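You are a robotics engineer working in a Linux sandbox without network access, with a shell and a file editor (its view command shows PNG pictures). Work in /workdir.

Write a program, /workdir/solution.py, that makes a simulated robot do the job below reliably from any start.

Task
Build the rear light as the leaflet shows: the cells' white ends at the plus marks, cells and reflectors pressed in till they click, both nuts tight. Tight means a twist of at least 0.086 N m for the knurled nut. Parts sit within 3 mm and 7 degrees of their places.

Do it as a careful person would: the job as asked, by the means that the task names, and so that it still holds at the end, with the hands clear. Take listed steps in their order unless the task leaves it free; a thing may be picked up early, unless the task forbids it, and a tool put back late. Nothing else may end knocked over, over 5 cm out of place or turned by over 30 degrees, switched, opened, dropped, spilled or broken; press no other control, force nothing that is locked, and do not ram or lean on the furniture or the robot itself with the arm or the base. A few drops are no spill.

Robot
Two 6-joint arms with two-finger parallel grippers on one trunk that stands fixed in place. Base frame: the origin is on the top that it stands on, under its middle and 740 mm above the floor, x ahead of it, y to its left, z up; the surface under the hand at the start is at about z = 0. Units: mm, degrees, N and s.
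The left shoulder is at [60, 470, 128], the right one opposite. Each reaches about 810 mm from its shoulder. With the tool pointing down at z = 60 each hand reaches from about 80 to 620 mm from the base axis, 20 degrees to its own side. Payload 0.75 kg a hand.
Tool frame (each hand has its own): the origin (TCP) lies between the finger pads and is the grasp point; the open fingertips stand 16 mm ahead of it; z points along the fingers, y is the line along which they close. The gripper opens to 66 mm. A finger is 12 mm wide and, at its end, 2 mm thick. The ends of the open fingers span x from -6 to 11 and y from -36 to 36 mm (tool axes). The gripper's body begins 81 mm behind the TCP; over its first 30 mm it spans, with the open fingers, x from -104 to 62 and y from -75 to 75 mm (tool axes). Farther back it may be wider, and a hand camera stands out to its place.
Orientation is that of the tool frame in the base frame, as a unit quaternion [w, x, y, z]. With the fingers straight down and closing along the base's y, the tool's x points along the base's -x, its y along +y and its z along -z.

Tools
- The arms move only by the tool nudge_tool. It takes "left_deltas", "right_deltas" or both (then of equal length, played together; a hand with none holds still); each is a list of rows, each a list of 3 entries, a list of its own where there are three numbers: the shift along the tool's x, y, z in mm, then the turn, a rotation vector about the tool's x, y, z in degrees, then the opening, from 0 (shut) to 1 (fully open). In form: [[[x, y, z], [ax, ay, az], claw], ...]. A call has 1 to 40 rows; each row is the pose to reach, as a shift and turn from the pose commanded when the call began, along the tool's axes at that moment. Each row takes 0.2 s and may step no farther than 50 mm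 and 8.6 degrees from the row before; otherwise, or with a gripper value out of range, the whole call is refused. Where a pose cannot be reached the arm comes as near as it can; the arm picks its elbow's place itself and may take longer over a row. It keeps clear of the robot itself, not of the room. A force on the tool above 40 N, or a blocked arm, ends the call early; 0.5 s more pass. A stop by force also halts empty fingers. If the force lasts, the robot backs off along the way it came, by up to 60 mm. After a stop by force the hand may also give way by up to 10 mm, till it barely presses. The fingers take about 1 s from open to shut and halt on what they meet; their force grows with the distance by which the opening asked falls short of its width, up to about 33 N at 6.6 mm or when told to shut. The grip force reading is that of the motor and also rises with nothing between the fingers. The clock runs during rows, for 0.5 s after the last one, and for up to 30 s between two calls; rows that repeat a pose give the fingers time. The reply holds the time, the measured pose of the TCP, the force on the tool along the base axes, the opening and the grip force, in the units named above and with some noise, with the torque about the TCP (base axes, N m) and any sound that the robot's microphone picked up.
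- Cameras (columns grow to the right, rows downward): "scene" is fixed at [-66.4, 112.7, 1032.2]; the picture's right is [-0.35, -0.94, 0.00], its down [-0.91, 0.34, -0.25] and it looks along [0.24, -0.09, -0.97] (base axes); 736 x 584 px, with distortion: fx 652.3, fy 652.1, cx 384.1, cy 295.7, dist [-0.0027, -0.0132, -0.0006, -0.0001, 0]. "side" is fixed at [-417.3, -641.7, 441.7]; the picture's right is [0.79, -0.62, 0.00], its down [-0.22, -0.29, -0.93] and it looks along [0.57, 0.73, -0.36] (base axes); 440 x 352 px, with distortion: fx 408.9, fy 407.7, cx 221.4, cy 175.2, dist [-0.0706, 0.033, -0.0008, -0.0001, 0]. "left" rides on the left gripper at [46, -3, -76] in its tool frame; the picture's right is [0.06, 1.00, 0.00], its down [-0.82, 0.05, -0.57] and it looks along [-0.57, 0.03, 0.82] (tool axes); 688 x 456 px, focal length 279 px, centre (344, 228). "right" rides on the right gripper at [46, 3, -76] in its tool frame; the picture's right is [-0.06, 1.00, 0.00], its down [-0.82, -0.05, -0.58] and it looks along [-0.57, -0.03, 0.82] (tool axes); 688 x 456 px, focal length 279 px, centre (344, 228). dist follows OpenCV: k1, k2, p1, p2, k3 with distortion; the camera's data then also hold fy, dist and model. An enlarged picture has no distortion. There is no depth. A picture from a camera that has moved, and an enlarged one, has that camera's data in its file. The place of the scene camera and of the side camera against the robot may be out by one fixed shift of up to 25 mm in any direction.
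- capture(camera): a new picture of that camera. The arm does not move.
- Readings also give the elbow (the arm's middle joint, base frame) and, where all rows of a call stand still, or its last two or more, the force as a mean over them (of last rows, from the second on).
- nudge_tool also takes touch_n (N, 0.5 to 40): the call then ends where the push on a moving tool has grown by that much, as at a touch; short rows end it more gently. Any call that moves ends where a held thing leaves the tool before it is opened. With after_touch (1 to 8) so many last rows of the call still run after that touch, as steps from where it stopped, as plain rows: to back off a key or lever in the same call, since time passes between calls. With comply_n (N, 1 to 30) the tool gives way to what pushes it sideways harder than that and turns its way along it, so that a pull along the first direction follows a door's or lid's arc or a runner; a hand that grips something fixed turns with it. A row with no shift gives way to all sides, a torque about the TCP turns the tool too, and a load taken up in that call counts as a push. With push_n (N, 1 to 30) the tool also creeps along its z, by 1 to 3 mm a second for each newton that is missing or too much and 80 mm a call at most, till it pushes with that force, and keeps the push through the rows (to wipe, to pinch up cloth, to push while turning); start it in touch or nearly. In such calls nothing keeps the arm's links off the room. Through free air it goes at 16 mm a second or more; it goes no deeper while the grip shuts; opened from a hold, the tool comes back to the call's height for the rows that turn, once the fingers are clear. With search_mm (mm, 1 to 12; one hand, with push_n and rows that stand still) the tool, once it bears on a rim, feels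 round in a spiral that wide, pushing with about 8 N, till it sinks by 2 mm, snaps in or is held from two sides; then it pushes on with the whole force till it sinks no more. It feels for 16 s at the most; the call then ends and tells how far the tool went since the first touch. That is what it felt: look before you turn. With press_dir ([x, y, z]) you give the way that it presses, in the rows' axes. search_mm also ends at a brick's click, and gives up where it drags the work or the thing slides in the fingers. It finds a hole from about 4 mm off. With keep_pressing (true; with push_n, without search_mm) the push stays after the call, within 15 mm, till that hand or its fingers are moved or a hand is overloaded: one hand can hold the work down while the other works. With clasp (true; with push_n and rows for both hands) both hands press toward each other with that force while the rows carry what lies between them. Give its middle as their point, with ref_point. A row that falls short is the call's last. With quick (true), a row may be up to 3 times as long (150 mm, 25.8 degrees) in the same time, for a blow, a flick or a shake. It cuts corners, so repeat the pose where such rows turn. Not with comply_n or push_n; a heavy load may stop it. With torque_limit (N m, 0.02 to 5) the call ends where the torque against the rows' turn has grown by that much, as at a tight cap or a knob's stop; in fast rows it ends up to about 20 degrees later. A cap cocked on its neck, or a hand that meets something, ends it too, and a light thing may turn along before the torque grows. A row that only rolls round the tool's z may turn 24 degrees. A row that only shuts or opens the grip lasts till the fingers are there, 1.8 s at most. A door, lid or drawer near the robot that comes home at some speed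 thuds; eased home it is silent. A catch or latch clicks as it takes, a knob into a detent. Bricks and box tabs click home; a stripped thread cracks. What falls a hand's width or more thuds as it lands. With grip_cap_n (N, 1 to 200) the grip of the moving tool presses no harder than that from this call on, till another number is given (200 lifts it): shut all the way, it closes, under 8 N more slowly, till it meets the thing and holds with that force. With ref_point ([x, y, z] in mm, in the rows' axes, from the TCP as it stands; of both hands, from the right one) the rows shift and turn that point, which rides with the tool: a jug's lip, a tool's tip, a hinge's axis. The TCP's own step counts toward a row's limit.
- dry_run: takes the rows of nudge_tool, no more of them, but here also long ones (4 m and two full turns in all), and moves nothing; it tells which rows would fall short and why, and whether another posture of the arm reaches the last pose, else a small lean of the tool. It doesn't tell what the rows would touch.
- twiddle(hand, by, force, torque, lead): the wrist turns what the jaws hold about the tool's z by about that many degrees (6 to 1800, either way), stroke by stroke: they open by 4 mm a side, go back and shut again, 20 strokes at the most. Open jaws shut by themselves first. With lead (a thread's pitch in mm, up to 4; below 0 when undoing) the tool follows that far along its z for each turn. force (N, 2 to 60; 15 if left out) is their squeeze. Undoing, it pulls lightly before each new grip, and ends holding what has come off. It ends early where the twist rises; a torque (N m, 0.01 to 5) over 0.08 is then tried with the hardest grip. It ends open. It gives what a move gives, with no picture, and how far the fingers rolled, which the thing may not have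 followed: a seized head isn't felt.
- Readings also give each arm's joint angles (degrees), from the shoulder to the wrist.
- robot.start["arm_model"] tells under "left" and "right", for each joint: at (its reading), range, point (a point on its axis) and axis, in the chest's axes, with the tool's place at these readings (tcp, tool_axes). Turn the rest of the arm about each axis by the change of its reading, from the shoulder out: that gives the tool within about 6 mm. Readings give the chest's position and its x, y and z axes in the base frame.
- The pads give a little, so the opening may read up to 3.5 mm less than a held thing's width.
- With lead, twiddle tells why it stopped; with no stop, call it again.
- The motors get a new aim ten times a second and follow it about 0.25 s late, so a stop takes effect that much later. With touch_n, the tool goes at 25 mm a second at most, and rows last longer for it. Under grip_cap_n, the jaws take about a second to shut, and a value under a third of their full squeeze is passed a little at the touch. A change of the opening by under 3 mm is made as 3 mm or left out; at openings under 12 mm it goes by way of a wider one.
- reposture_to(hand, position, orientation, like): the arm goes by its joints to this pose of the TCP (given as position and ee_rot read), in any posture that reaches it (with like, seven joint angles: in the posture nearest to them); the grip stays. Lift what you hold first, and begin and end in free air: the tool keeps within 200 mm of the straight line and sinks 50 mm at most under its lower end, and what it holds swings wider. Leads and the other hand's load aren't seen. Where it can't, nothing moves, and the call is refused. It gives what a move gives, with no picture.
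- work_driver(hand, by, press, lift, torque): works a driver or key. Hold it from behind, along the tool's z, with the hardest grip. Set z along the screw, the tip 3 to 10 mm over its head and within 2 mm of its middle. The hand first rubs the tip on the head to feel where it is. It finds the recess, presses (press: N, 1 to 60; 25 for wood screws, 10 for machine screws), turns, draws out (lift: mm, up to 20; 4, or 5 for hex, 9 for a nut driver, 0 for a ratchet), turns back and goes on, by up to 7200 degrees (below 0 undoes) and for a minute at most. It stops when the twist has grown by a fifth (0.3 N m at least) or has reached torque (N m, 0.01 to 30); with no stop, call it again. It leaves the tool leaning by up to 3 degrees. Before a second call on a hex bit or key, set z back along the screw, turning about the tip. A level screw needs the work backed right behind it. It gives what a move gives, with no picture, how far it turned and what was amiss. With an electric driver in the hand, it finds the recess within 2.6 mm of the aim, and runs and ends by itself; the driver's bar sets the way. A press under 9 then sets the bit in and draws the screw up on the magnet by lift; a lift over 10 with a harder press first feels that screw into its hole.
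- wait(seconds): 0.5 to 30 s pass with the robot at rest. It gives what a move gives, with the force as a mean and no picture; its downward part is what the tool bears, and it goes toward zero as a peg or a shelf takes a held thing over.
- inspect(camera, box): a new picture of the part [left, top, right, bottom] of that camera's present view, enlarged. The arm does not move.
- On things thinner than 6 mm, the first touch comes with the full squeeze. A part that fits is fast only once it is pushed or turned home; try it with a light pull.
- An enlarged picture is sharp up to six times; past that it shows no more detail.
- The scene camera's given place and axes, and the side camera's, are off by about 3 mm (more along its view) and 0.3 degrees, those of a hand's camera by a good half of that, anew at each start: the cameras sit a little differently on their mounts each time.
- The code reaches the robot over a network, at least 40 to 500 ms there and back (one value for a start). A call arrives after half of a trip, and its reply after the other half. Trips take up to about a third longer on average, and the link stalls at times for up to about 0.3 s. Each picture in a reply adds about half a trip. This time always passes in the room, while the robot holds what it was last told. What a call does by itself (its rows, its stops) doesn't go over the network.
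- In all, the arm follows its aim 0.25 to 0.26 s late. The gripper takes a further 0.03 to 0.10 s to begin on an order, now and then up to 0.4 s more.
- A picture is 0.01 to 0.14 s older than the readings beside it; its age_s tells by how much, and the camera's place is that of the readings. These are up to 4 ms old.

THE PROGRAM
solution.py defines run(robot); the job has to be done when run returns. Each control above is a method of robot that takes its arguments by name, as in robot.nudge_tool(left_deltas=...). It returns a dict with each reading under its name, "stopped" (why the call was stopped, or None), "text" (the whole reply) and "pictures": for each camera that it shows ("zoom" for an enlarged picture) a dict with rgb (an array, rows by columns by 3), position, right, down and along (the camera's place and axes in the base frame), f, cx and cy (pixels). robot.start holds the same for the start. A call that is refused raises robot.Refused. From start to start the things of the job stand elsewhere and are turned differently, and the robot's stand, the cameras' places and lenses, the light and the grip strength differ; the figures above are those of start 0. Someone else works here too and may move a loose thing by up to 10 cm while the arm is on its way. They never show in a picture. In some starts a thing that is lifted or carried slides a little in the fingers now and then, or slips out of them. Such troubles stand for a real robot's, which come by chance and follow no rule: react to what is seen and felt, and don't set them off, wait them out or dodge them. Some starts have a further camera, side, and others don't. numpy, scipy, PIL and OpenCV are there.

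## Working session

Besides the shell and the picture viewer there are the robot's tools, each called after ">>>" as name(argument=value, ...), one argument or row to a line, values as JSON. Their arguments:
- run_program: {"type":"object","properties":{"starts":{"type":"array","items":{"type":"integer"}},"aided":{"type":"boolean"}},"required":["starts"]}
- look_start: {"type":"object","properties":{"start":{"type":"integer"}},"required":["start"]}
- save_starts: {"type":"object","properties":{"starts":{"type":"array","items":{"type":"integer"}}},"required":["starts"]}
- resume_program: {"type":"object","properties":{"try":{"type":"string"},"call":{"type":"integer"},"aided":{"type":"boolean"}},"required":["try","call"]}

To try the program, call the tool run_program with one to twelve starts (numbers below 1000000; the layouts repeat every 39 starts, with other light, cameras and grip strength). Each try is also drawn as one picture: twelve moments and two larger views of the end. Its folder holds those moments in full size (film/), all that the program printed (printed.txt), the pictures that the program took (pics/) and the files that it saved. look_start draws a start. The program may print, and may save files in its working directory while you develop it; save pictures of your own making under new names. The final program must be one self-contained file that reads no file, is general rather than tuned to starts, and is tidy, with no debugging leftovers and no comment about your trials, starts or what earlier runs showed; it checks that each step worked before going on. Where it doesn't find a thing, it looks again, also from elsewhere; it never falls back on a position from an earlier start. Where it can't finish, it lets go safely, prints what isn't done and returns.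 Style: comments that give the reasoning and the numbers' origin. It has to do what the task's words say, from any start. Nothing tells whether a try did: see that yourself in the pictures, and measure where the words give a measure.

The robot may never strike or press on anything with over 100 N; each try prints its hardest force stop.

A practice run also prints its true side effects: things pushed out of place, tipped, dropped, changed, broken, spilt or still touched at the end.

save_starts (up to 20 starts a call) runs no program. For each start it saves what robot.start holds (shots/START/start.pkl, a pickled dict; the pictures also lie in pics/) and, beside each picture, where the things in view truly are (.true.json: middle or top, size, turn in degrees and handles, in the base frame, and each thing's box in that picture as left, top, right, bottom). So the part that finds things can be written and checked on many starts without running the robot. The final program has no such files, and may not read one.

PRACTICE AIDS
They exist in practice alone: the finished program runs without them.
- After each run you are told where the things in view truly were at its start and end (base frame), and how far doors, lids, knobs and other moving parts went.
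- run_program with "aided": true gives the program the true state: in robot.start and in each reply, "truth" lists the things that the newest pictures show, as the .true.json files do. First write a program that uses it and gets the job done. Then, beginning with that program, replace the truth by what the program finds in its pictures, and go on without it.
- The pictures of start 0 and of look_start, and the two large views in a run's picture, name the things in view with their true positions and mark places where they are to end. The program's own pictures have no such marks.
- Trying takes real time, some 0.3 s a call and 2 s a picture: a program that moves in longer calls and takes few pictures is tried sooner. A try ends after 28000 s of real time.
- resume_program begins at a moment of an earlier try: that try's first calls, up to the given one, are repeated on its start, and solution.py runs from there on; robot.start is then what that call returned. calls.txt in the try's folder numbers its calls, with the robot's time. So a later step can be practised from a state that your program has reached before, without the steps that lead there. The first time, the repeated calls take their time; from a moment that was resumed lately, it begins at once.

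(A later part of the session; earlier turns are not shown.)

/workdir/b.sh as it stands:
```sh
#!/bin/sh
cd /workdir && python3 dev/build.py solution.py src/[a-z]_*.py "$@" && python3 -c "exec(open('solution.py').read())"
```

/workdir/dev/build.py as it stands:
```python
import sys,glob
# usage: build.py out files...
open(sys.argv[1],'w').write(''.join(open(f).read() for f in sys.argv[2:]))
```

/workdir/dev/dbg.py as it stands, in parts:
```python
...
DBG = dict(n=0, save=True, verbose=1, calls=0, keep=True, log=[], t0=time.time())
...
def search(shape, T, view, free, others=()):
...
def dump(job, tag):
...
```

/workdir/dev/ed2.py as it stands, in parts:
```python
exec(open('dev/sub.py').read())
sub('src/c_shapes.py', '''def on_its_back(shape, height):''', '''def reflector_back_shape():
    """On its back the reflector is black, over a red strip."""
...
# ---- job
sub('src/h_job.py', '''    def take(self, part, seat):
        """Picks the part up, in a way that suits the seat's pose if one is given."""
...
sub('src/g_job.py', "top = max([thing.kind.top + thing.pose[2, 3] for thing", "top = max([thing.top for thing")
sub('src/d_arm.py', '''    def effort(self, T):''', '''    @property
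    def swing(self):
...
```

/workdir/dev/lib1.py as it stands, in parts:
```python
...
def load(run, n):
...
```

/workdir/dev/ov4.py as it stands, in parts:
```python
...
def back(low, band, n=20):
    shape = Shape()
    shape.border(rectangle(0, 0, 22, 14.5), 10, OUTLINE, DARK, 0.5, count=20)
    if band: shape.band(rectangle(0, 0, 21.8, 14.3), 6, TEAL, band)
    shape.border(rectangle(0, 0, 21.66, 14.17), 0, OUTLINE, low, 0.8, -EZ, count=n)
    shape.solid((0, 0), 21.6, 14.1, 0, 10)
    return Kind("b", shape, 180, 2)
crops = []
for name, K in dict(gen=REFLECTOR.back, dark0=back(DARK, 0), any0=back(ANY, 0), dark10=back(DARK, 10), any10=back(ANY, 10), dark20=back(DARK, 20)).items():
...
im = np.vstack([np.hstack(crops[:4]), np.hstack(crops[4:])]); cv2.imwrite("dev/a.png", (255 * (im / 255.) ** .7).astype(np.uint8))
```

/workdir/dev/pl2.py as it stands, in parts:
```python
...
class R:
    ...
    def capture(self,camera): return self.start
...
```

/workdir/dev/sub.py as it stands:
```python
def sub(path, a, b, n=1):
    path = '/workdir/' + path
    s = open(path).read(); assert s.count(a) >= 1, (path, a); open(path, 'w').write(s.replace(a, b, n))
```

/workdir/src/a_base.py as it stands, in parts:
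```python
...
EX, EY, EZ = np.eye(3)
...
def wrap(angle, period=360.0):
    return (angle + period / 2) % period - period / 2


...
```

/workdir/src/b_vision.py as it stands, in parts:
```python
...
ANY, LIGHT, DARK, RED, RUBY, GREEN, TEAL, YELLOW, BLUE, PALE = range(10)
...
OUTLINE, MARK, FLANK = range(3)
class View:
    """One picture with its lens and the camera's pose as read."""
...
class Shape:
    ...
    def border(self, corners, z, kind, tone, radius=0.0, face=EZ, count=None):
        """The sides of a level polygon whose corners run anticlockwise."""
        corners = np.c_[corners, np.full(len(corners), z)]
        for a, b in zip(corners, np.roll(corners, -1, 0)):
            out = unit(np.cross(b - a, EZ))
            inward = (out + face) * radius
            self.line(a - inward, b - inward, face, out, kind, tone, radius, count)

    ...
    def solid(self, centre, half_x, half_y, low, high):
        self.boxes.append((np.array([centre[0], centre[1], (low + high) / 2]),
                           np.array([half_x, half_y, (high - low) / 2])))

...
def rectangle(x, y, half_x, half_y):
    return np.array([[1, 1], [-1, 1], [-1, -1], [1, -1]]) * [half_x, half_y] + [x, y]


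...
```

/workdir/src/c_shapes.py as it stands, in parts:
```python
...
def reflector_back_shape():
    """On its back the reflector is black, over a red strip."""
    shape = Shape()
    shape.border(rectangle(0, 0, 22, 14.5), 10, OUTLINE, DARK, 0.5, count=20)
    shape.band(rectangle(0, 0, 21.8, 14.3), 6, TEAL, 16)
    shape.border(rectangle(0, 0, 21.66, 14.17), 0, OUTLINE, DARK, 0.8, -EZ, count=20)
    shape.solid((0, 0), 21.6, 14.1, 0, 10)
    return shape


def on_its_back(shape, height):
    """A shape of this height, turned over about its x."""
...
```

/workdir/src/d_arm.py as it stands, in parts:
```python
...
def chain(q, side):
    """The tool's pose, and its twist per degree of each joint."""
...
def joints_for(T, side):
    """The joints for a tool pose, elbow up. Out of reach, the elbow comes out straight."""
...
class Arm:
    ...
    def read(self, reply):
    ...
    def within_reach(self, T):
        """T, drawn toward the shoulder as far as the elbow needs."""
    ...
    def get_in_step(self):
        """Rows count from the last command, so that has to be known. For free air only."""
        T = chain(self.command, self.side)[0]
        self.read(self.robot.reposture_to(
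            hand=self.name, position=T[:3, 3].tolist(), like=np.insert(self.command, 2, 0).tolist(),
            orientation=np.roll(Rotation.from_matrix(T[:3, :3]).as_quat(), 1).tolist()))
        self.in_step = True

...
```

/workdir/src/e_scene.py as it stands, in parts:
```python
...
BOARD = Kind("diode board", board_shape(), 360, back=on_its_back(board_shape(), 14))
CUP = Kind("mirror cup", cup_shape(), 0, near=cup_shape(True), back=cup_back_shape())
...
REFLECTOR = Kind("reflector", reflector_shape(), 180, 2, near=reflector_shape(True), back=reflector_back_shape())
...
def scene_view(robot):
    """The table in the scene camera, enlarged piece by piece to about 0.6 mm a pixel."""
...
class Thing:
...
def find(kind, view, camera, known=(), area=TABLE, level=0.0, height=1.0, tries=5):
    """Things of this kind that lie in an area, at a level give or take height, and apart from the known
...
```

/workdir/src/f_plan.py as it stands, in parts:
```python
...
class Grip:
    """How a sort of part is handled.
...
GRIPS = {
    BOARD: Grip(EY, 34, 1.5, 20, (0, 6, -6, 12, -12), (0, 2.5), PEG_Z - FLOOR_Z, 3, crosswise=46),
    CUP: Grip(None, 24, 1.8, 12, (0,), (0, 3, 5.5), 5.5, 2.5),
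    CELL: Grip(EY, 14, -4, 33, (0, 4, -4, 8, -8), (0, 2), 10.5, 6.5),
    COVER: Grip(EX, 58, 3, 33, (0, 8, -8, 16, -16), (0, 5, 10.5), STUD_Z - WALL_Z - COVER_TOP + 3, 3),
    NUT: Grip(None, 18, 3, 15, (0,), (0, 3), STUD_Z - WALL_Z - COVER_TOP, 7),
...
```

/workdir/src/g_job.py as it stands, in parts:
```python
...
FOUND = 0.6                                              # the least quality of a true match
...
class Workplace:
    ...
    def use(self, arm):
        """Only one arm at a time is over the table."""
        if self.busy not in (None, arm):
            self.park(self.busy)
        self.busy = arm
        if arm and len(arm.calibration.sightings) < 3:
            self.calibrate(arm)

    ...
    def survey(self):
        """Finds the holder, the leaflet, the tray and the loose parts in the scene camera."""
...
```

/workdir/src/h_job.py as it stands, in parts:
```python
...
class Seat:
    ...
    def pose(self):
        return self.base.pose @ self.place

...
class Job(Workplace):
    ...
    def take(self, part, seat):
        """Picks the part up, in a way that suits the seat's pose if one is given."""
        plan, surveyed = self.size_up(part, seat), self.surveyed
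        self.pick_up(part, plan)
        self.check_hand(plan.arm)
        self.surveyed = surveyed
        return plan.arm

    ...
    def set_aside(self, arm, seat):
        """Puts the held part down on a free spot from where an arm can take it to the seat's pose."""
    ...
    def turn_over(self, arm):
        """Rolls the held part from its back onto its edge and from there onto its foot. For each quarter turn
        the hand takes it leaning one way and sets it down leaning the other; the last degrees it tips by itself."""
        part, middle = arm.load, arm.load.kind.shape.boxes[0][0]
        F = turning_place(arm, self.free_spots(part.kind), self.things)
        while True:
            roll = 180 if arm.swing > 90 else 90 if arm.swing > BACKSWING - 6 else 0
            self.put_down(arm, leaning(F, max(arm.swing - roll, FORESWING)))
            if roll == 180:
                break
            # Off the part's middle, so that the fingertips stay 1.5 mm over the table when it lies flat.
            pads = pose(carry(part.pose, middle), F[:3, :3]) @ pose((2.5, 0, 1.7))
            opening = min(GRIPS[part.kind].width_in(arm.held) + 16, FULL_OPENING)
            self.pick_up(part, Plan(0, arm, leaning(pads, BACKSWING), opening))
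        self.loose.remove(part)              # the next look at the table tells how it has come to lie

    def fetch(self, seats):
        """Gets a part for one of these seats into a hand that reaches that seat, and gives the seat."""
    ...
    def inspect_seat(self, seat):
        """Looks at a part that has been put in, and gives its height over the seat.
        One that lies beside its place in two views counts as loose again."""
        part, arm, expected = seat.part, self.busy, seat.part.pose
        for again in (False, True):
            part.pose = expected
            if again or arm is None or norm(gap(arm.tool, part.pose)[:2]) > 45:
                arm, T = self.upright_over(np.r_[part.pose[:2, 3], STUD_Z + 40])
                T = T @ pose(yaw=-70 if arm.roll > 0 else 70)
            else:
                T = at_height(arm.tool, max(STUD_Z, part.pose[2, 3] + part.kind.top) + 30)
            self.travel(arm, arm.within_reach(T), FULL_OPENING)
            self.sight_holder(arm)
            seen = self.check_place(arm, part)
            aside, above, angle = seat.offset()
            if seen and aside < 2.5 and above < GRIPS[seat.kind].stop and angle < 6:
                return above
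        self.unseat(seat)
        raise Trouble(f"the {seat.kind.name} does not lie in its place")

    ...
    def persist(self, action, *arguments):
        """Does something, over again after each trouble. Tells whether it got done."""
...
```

View /workdir/dev/a.png

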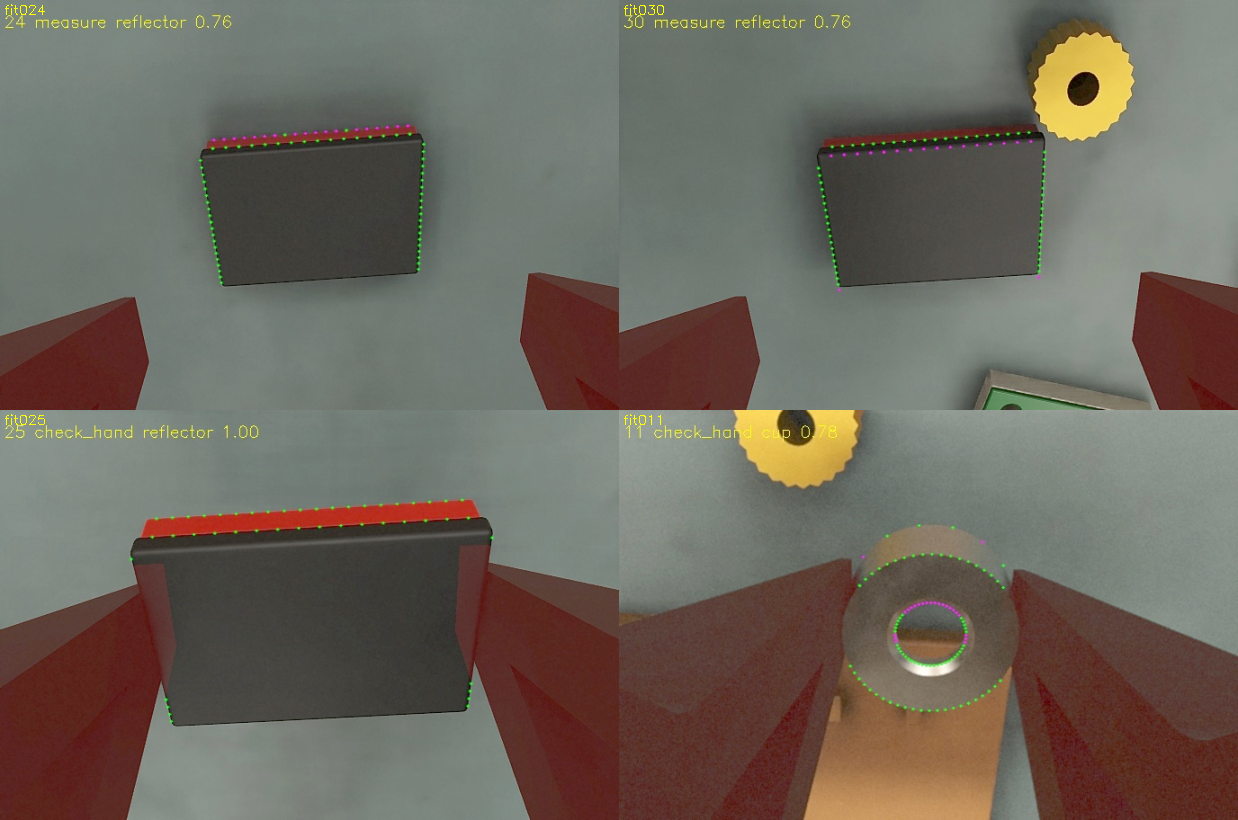

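```bash
cd /workdir && python3 - <<'EOF'
s = open('dev/ov4.py').read()
s = s.replace("shape.solid((0, 0), 21.6, 14.1, 0, 10)", "shape.solid((0, 0), 21.6, 14.1, 0, 9.3)")
i = s.index("crops = []")
s = s[:i] + '''
for name, K in dict(dark=back(DARK, 16), any=back(ANY, 16), ruby=back(RUBY, 16), red=back(RED, 16), red10=back(RED, 16, 10)).items():
    print(name)
    for v, c, known in S:
        f = find(K, v, c, known)
        print("    ", [(t.pose[:2, 3].round().tolist(), round(float(t.quality), 2)) for t in f[:4]])
    for n in (23, 24, 25, 29, 30, 31):
        p = pickle.load(open(f"runs/054_start102/fit{n:03d}.pkl", "rb")); im = cv2.imdecode(p["png"], -1)
        v = View(dict(rgb=im[..., :3].copy(), f=p["f"], cx=p["centre"][0], cy=p["centre"][1], position=p["cam"][:3, 3], right=p["cam"][:3, 0], down=p["cam"][:3, 1], along=p["cam"][:3, 2])); v.clear = im[..., 3].copy()
        f = search(K.shape, p["prior"], v, p["free"]); print("  %.2f/%d" % (f.share, f.count), end="")
    print()
'''
open('dev/ov5.py', 'w').write(s)
EOF
./b.sh; python3 dev/ov5.py
```

```text
dark
     [([153.0, -116.0], 0.89), ([594.0, -157.0], 0.52), ([619.0, -118.0], 0.48), ([557.0, -9.0], 0.48)]
     [([292.0, -187.0], 0.76), ([548.0, -102.0], 0.48), ([595.0, -110.0], 0.48), ([564.0, 30.0], 0.46)]
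     [([250.0, -265.0], 0.87), ([259.0, -169.0], 0.8), ([251.0, -94.0], 0.53), ([204.0, -547.0], 0.44)]
     [([151.0, 208.0], 0.61), ([252.0, -306.0], 0.6), ([-59.0, 436.0], 0.43), ([13.0, -57.0], 0.41)]
  1.00/96  0.86/83  1.00/66  1.00/96  0.81/78  0.98/64
any
     [([153.0, -116.0], 0.88), ([594.0, -157.0], 0.55), ([625.0, -113.0], 0.52), ([558.0, -9.0], 0.51)]
     [([292.0, -187.0], 0.77), ([587.0, -101.0], 0.53), ([578.0, -213.0], 0.49), ([564.0, 30.0], 0.47)]
     [([250.0, -265.0], 0.88), ([259.0, -169.0], 0.82), ([382.0, -237.0], 0.68), ([251.0, -94.0], 0.58)]
     [([153.0, 206.0], 0.68), ([252.0, -306.0], 0.62), ([144.0, -174.0], 0.56), ([439.0, 250.0], 0.42)]
  1.00/96  1.00/96  1.00/66  1.00/96  1.00/96  0.98/64
ruby
     [([153.0, -116.0], 0.72), ([563.0, -38.0], 0.5), ([542.0, -76.0], 0.43), ([582.0, -272.0], 0.32)]
     [([292.0, -186.0], 0.66), ([588.0, -102.0], 0.42), ([578.0, -213.0], 0.41), ([598.0, 39.0], 0.35)]
     [([259.0, -169.0], 0.69), ([250.0, -265.0], 0.65), ([382.0, -236.0], 0.5), ([388.0, -200.0], 0.46)]
     [([147.0, -170.0], 0.54), ([262.0, -311.0], 0.29), ([330.0, -200.0], 0.28), ([481.0, -288.0], 0.27)]
  1.00/96  1.00/96  1.00/66  1.00/96  1.00/96  0.98/64
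red
     [([153.0, -116.0], 0.8), ([563.0, -38.0], 0.49), ([533.0, -88.0], 0.37), ([490.0, -299.0], 0.36)]
     [([292.0, -186.0], 0.71), ([565.0, -127.0], 0.44), ([578.0, -213.0], 0.39), ([599.0, 40.0], 0.38)]
     [([250.0, -265.0], 0.83), ([259.0, -169.0], 0.74), ([403.0, -143.0], 0.35), ([405.0, -220.0], 0.26)]
     [([148.0, -171.0], 0.51), ([254.0, -304.0], 0.49), ([332.0, -201.0], 0.29), ([481.0, -288.0], 0.28)]
  1.00/96  1.00/96  1.00/66  1.00/96  1.00/96  0.98/64
red10
     [([153.0, -116.0], 0.84), ([625.0, -113.0], 0.41), ([492.0, -301.0], 0.4), ([558.0, -9.0], 0.35)]
     [([292.0, -187.0], 0.72), ([578.0, -213.0], 0.47), ([588.0, -102.0], 0.43), ([539.0, -194.0], 0.41)]
     [([250.0, -265.0], 0.83), ([259.0, -169.0], 0.75), ([119.0, 211.0], 0.38), ([181.0, 141.0], 0.37)]
     [([255.0, -304.0], 0.54), ([149.0, -170.0], 0.5), ([150.0, 207.0], 0.49), ([20.0, -47.0], 0.46)]
  1.00/86  1.00/86  1.00/56  1.00/86  1.00/86  0.98/54
```

```bash
cd /workdir && python3 - <<'EOF'
exec(open('dev/sub.py').read())
sub('src/c_shapes.py', '''    shape.border(rectangle(0, 0, 21.66, 14.17), 0, OUTLINE, DARK, 0.8, -EZ, count=20)
    shape.solid((0, 0), 21.6, 14.1, 0, 10)
    return shape


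def on_its''', '''    shape.border(rectangle(0, 0, 21.66, 14.17), 0, OUTLINE, RED, 0.8, -EZ, count=12)
    shape.solid((0, 0), 21.6, 14.1, 0, 9.4)
    return shape


def on_its''')
sub('src/h_job.py', "pose((2.5, 0, 1.7))", "pose((2.5, 0, 2))")
sub('src/d_arm.py', '''        T = chain(self.command, self.side)[0]
        self.read(self.robot.reposture_to(''', '''        T = self.within_reach(chain(self.command, self.side)[0])       # rows alone may not unbend a straight elbow
        self.command = self.command + wrap(joints_for(T, self.side) - self.command)
        self.read(self.robot.reposture_to(''')
sub('src/h_job.py', "and above < GRIPS[seat.kind].stop and angle", "and -3 < above < GRIPS[seat.kind].stop and angle")
EOF
grep -h "   seat \[" runs/04[0-8]*/printed.txt | sed 's/.*offset \[\s*//; s/\].*//' | awk '{print $2}' | sort -n | awk 'NR<=8{printf "%s ", $1} END{print " n=" NR}'
cat > dev/x_right.py <<'EOF'
DBG["verbose"] = 1
def build(self):
    for kind in (BOARD, REFLECTOR, CUP):
        seat = Seat(kind, self.holder, (0, 0, 70))
        keep = GRIPS[kind]
        if kind is BOARD: GRIPS[kind] = Grip(EX, 46, 1.5, 20, (0,), (0, 2.5), crosswise=34)
        def upset():
            if not self.surveyed: self.survey()
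            part = min((p for p in self.loose if p.kind is kind), key=lambda p: -p.pose[0, 3])
            self.turn_over(self.take(part, None))
        print("UPSET", kind.name, self.persist(upset)); GRIPS[kind] = keep
        self.survey()
        v = scene_view(self.robot); cv2.imwrite(f"upset_{kind.name.split()[-1]}.png", v.rgb[:, :, ::-1])
        pickle.dump(dict(view={k: x for k, x in v.__dict__.items() if k != "smooth"}, camera=self.scene_camera, fixed=[(t.kind.name, t.pose) for t in self.things]), open(f"upset_{kind.name.split()[-1]}.pkl", "wb"))
        if kind is REFLECTOR:
            other = [p for p in self.loose if p.kind is kind]
            if other: self.loose.remove(other[0]); self.fitted.append(other[0])
        if not any(p.kind in kind.ways for p in self.loose): print("NOT FOUND", kind.name); self.fitted.append(Thing(kind, pose((900, 0, 0)))); continue
        def go():
            self.fetch([seat])
            self.set_aside(self.busy, None)
            self.fitted.append(self.loose.pop())
        print("RIGHTED", kind.name, self.persist(go))
    self.use(None); r = self.robot.capture(camera="scene")
Job.build = build
Job.report = lambda self: None
EOF
./b.sh dev/dbg.py dev/x_right.py
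```

```text
-0.63 -0.63 -0.62 -0.59 -0.49 -0.49 -0.49 -0.48  n=241
```

>>> run_program(
  starts=[104,106,107],
)

```text
start 104: the program crashed; ended at 509 s after 283 calls; force stops 0; side effects: none; picture: runs/055_start104/film.png
truly, at the start (base frame, mm): diode board middle [198.0, 196.0, 7.0], turned -90.0 degrees; mirror cup middle [382.0, 297.0, 5.0], turned -21.0 degrees; light cover middle [377.0, -330.0, 11.0], turned 67.0 degrees; battery cell middle [262.0, 231.0, 7.0], turned -166.0 degrees; prism reflector middle [37.0, -194.0, 5.0], turned -62.0 degrees; knurled nut middle [294.0, -132.0, 6.0], turned -44.0 degrees; battery cell middle [231.0, 123.0, 7.0], turned 89.0 degrees; prism reflector middle [212.0, -353.0, 5.0], turned -24.0 degrees; knurled nut middle [190.0, -156.0, 6.0], turned 8.0 degrees; rear light leaflet middle [558.0, 83.0, 133.0], turned -82.0 degrees
truly, at the end (base frame, mm): diode board middle [194.0, 205.0, 7.0], turned 59.0 degrees; mirror cup middle [382.0, 297.0, 5.0], turned -21.0 degrees; light cover middle [377.0, -330.0, 11.0], turned 67.0 degrees; battery cell middle [262.0, 231.0, 7.0], turned -166.0 degrees; prism reflector middle [204.0, -81.0, 5.0], turned 120.0 degrees; knurled nut middle [294.0, -132.0, 6.0], turned -44.0 degrees; battery cell middle [231.0, 123.0, 7.0], turned 89.0 degrees; prism reflector middle [234.0, -259.0, 5.0], turned -60.0 degrees; knurled nut middle [190.0, -156.0, 6.0], turned 8.0 degrees
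 lower d 6.0 push 0: part [-118.    -72.25   14.48] tilt [ 28.   -49.24] yaw 29.5 F [ 2.2 -0.4  4.5] open 42.8
      lower d 2.1 push 0: part [-117.99  -71.7    14.46] tilt [ 27.98 -49.29] yaw 29.5 F [ 0.7 -2.1  9.7] open 42.8
      lower d 0.0 push 3: part [-118.11  -71.54   14.52] tilt [ 28.04 -49.23] yaw 29.6 F [-0.3  0.1  8.8] open 42.8
      lower d 0.0 push 6: part [-118.12  -71.73   14.45] tilt [ 28.02 -49.14] yaw 29.6 F [-1.5  2.9 12.1] open 42.8
   down [197.   -56.1   14.45] tilt 81
== pick_up reflector[197. -56.] | call 255 t 465.1 real 395
   come_down True calls 7 miss [0.21 0.29 0.24]
      lower d 6.0 push 0: tips [-115.98  -75.14   28.22] tilt [-16.79  29.04] yaw 119.9 F [-0.2 -1.3  4. ] open 59.8
      lower d 6.0 push 0: tips [-115.98  -74.6    21.42] tilt [-16.83  28.97] yaw 119.9 F [0.2 2.4 4.7] open 59.8
      lower d 6.0 push 0: tips [-115.79  -74.31   15.2 ] tilt [-16.86  28.99] yaw 119.8 F [0.3 1.5 3.5] open 59.8
      lower d 2.4 push 0: tips [-115.7   -74.91   12.51] tilt [-16.88  28.93] yaw 119.9 F [0.3 1.  3.7] open 59.8
trouble: the fingers did not shut on the reflector
== recover  | call 270 t 490.9 real 409
== survey  | call 273 t 495.4 real 411
    [('holder', [315.0, 16.0, 0.0], 1.0), ('leaflet', [470.0, 75.0, 0.0], 0.81), ('tray', [375.0, 236.0, 0.0], 0.84), ('diode bo', [900.0, 0.0, 0.0], 1.0), ('cover', [383.0, -323.0, 0.0], 0.79), ('cell', [236.0, 129.0, 7.0], 0.83), ('cell', [267.0, 236.0, 7.0], 0.78), ('knurled ', [299.0, -126.0, 0.0], 0.87), ('knurled ', [195.0, -150.0, 0.0], 0.86), ('mirror c', [386.0, 303.0, 0.0], 0.71), ('overturn', [240.0, -253.0, 0.0], 0.7)]
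END calls 283 real 430
Traceback (most recent call last):
  File "solution.py", line 2106, in run
    try: _run(Proxy(robot))
         ~~~~^^^^^^^^^^^^^^
  File "solution.py", line 1984, in run
    job.build()
    ~~~~~~~~~^^
  File "solution.py", line 2119, in build
    print("UPSET", kind.name, self.persist(upset)); GRIPS[kind] = keep
                              ~~~~~~~~~~~~^^^^^^^
  File "solution.py", line 1947, in persist
    action(*arguments)
    ~~~~~~^^^^^^^^^^^^
  File "solution.py", line 2117, in upset
    part = min((p for p in self.loose if p.kind is kind), key=lambda p: -p.pose[0, 3])
ValueError: min() iterable argument is empty

start 106: the program crashed; ended at 384 s after 234 calls; force stops 0; side effects: rl reflector2 is still touched; picture: runs/055_start106/film.png
truly, at the start (base frame, mm): diode board middle [146.0, 294.0, 7.0], turned 66.0 degrees; mirror cup middle [114.0, 154.0, 5.0], turned -79.0 degrees; light cover middle [206.0, -254.0, 11.0], turned 103.0 degrees; battery cell middle [407.0, 275.0, 7.0], turned 37.0 degrees; prism reflector middle [145.0, -65.0, 5.0], turned 81.0 degrees; knurled nut middle [86.0, 40.0, 6.0], turned -117.0 degrees; battery cell middle [291.0, 190.0, 7.0], turned 0.0 degrees; prism reflector middle [113.0, -216.0, 5.0], turned 22.0 degrees; knurled nut middle [62.0, -124.0, 6.0], turned -66.0 degrees; rear light leaflet middle [482.0, -45.0, 133.0], turned -102.0 degrees; lens wipe box middle [610.0, 425.0, 38.0], turned -94.0 degrees
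truly, at the end (base frame, mm): diode board middle [380.0, 187.0, 7.0], turned -119.0 degrees; mirror cup middle [114.0, 154.0, 5.0], turned -79.0 degrees; light cover middle [206.0, -254.0, 11.0], turned 103.0 degrees; battery cell middle [407.0, 275.0, 7.0], turned 37.0 degrees; prism reflector middle [301.0, -251.0, 5.0], turned -59.0 degrees; knurled nut middle [86.0, 40.0, 6.0], turned -117.0 degrees; battery cell middle [291.0, 190.0, 7.0], turned 0.0 degrees; prism reflector middle [113.0, -215.0, 60.0], turned 22.0 degrees; knurled nut middle [62.0, -124.0, 6.0], turned -66.0 degrees; carrier clip box middle [610.0, 550.0, 55.0], turned -88.0 degrees; rear light leaflet middle [482.0, -45.0, 133.0], turned -102.0 degrees; scrap tray middle [165.0, 950.0, 15.0], turned -90.0 degrees; lens wipe box middle [610.0, 425.0, 38.0], turned -94.0 degrees
2.7 5.3] open 59.7
      lower d 3.2 push 0: tips [  78.83 -294.44   13.35] tilt [-17.    29.03] yaw 119.6 F [1.1 2.7 3.4] open 59.7
trouble: the fingers did not shut on the reflector
== recover  | call 206 t 336.4 real 298
== survey  | call 209 t 340.2 real 300
    [('holder', [208.0, 55.0, 0.0], 1.0), ('leaflet', [388.0, -31.0, 0.0], 0.82), ('tray', [267.0, 275.0, 0.0], 0.88), ('diode bo', [900.0, 0.0, 0.0], 1.0), ('cover', [205.0, -259.0, 0.0], 0.78), ('reflecto', [111.0, -221.0, 0.0], 0.82), ('cell', [405.0, 271.0, 7.0], 0.82), ('cell', [288.0, 185.0, 7.0], 0.75), ('knurled ', [84.0, 35.0, 0.0], 0.8), ('knurled ', [60.0, -129.0, 0.0], 0.79), ('mirror c', [112.0, 149.0, 0.0], 0.89), ('overturn', [300.0, -256.0, 0.0], 0.66)]
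== take reflector[ 111. -221.] | call 219 t 352.2 real 321
   [19] measure reflector share 0.87 n 87 strain 0.5 moved [ 0.93 -0.42 -0.85  0.03  0.16 -0.25]
   [20] measure reflector share 1.00 n 88 strain 0.3 moved [ 0.28  0.08  0.38  0.05 -0.12  0.19]
== pick_up reflector[ 111. -220.] | call 222 t 368.4 real 331
   come_down True calls 2 miss [0.11 0.35 0.32]
      lower d 6.0 push 0: tips [ -96.37 -274.25    8.42] tilt [-0.03 -0.27] yaw 22.5 F [-0.3  2.5  5.5] open 53.7
      lower d 4.2 push 0: tips [ -96.35 -274.6     4.27] tilt [-0.03 -0.25] yaw 22.5 F [1.3 2.3 5. ] open 53.7
   swing 0 open 42.9
   [21] check_hand reflector share 1.00 n 62 strain 0.4 moved [-0.01  0.11 -0.07  1.12 -0.1  -0.2 ]
   held right [ 1.67 -0.01 19.85] lean 0 open 42.9
== turn_over right | call 231 t 379.1 real 339
trouble: there is no room to turn a part over
== recover  | call 231 t 379.1 real 340
END calls 234 real 344
Traceback (most recent call last):
  File "solution.py", line 2106, in run
    try: _run(Proxy(robot))
         ~~~~^^^^^^^^^^^^^^
  File "solution.py", line 1984, in run
    job.build()
    ~~~~~~~~~^^
  File "solution.py", line 2119, in build
    print("UPSET", kind.name, self.persist(upset)); GRIPS[kind] = keep
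                              ~~~~~~~~~~~~^^^^^^^
  File "solution.py", line 1947, in persist
    action(*arguments)
    ~~~~~~^^^^^^^^^^^^
  File "solution.py", line 2117, in upset
    part = min((p for p in self.loose if p.kind is kind), key=lambda p: -p.pose[0, 3])
ValueError: min() iterable argument is empty

start 107: the program crashed; ended at 403 s after 254 calls; force stops 0; side effects: none; picture: runs/055_start107/film.png
truly, at the start (base frame, mm): diode board middle [122.0, 79.0, 7.0], turned 151.0 degrees; mirror cup middle [337.0, 59.0, 5.0], turned 173.0 degrees; light cover middle [363.0, -202.0, 11.0], turned -93.0 degrees; battery cell middle [246.0, 292.0, 7.0], turned 83.0 degrees; prism reflector middle [294.0, -357.0, 5.0], turned 29.0 degrees; knurled nut middle [143.0, -61.0, 6.0], turned -79.0 degrees; battery cell middle [392.0, 97.0, 7.0], turned -96.0 degrees; prism reflector middle [223.0, -461.0, 5.0], turned 92.0 degrees; knurled nut middle [266.0, -272.0, 6.0], turned 37.0 degrees; rear light leaflet middle [546.0, 41.0, 133.0], turned -85.0 degrees
truly, at the end (base frame, mm): diode board middle [197.0, 151.0, 7.0], turned -121.0 degrees; mirror cup middle [337.0, 59.0, 5.0], turned 173.0 degrees; light cover middle [363.0, -202.0, 11.0], turned -93.0 degrees; battery cell middle [246.0, 292.0, 7.0], turned 83.0 degrees; prism reflector middle [204.0, -256.0, 5.0], turned -59.0 degrees; knurled nut middle [143.0, -61.0, 6.0], turned -79.0 degrees; battery cell middle [392.0, 97.0, 7.0], turned -96.0 degrees; prism reflector middle [223.0, -461.0, 5.0], turned 92.0 degrees; knurled nut middle [266.0, -272.0, 6.0], turned 37.0 degrees
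ush 0: part [ -65.85 -195.09   17.11] tilt [ 28.72 -49.03] yaw -149.6 F [-1.6 -4.5 14.1] open 42.7
      lower d 4.6 push 0: part [ -66.18 -194.14   16.6 ] tilt [ 28.65 -49.15] yaw -149.8 F [-2.8 -7.8 23. ] open 42.7
      lower d 0.0 push 3: part [ -66.06 -194.08   16.64] tilt [ 28.65 -49.12] yaw -149.7 F [0.6 2.9 8.3] open 42.7
      lower d 0.0 push 6: part [ -66.13 -194.42   16.52] tilt [ 28.72 -48.97] yaw -149.6 F [-0.9  6.4 14.9] open 42.7
   down [ 196.06 -234.57   16.52] tilt 82
== pick_up reflector[ 196. -235.] | call 228 t 368.6 real 334
   come_down True calls 2 miss [ 0.18 -0.52  0.47]
      lower d 6.0 push 0: tips [ -64.67 -196.82   30.21] tilt [-16.66  29.32] yaw 120.6 F [-0.9  2.4  5.2] open 59.8
      lower d 6.0 push 0: tips [ -64.41 -197.53   23.88] tilt [-16.82  29.34] yaw 120.6 F [0.3 1.9 3.6] open 59.8
      lower d 6.0 push 0: tips [ -64.32 -196.63   18.55] tilt [-16.84  29.22] yaw 120.7 F [-0.7  2.4  4.2] open 59.8
      lower d 3.8 push 0: tips [ -64.47 -197.96   14.88] tilt [-16.75  29.39] yaw 120.7 F [0.  1.3 4.7] open 59.8
trouble: the fingers did not shut on the reflector
== recover  | call 238 t 385.9 real 345
== survey  | call 241 t 389.5 real 347
    [('holder', [262.0, -40.0, 0.0], 1.0), ('leaflet', [455.0, 34.0, 0.0], 0.82), ('tray', [322.0, 180.0, 0.0], 0.87), ('diode bo', [900.0, 0.0, 0.0], 1.0), ('cover', [365.0, -201.0, 0.0], 0.83), ('cell', [395.0, 98.0, 7.0], 0.9), ('cell', [249.0, 293.0, 7.0], 0.84), ('knurled ', [145.0, -61.0, 0.0], 0.88), ('knurled ', [268.0, -272.0, 0.0], 0.88), ('mirror c', [339.0, 59.0, 0.0], 0.85), ('overturn', [207.0, -257.0, 0.0], 0.76)]
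END calls 254 real 367
Traceback (most recent call last):
  File "solution.py", line 2106, in run
    try: _run(Proxy(robot))
         ~~~~^^^^^^^^^^^^^^
  File "solution.py", line 1984, in run
    job.build()
    ~~~~~~~~~^^
  File "solution.py", line 2119, in build
    print("UPSET", kind.name, self.persist(upset)); GRIPS[kind] = keep
                              ~~~~~~~~~~~~^^^^^^^
  File "solution.py", line 1947, in persist
    action(*arguments)
    ~~~~~~^^^^^^^^^^^^
  File "solution.py", line 2117, in upset
    part = min((p for p in self.loose if p.kind is kind), key=lambda p: -p.pose[0, 3])
ValueError: min() iterable argument is empty
```

```bash
cd /workdir && ls && ls src dev runs | head -150 && wc -l src/* && cat b.sh
```

```text
b.sh
dev
pics
runs
shots
solution.py
src
src_old10
src_old11
src_old3
src_old4
src_old5
src_old6
src_old7
src_old8
src_old9
start0
dev:
a.png
b.png
ba0.py
ba1.pkl
ba1.py
ba2.py
ba3.py
ba4.py
ba5.py
build.py
c.png
cal1.py
cal2.py
cal3.py
cal_007_start12.pkl
cal_007_start29.pkl
cal_007_start5.pkl
cams0.pkl
ce1.py
dbg.py
ed1.py
ed2.py
fr1.py
fr2.py
fs.py
geo.py
head0.py
kf2.py
kf3.py
kfit.py
kin.py
lag1.png
lag1.py
lag2.py
lagrows.npy
layouts.py
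lib0.py
lib1.py
m.png
m0.png
m12.png
m16.png
m20.png
m24.png
m28.png
m32.png
m36.png
m4.png
m8.png
mo.py
mont.py
near.py
o1.txt
o2.txt
oh.py
oh2.py
ov1.py
ov2.py
ov3.py
ov4.py
ov5.py
ovs.pkl
pc.py
pe.py
pl0.py
pl1.py
pl2.py
plantest.py
qc.py
qd.py
res.py
rf.py
sc1.py
sc2.py
sh.py
shapes_p.py
solution_v11.py
st1.py
st2.py
st3.py
st4.py
sub.py
sum.sh
sv0.py
sv1.py
sv2.py
t1.py
t2.py
t3.py
t4.py
t5.py
top0.png
top1.png
x1.py
x10.py
x2.py
x3.py
x4.py
x5.py
x6.py
x7.py
x8.py
x9.py
x_collect.py
x_drop.py
x_grip.py
x_look.py
x_right.py

runs:
002_start1
004_start5
005_start5
006_start5
007_start12
007_start29
007_start5
008_start12
009_start12
009_start29
010_start12
010_start29
011_start12
012_start12
013_start0
013_start1
013_start10
013_start14
013_start15
013_start17
013_start18
013_start20
013_start27
013_start3
013_start7
013_start8
014_start20
015_start0
016_start1
017_start1
018_start1
019_start1
020_start1
021_start1
022_start1
023_start1
023_start12
024_start1
025_start1
   78 src/a_base.py
  331 src/b_vision.py
  238 src/c_shapes.py
  381 src/d_arm.py
  139 src/e_scene.py
  157 src/f_plan.py
  257 src/g_job.py
  406 src/h_job.py
 1987 total
#!/bin/sh
cd /workdir && python3 dev/build.py solution.py src/[a-z]_*.py "$@" && python3 -c "exec(open('solution.py').read())"
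```

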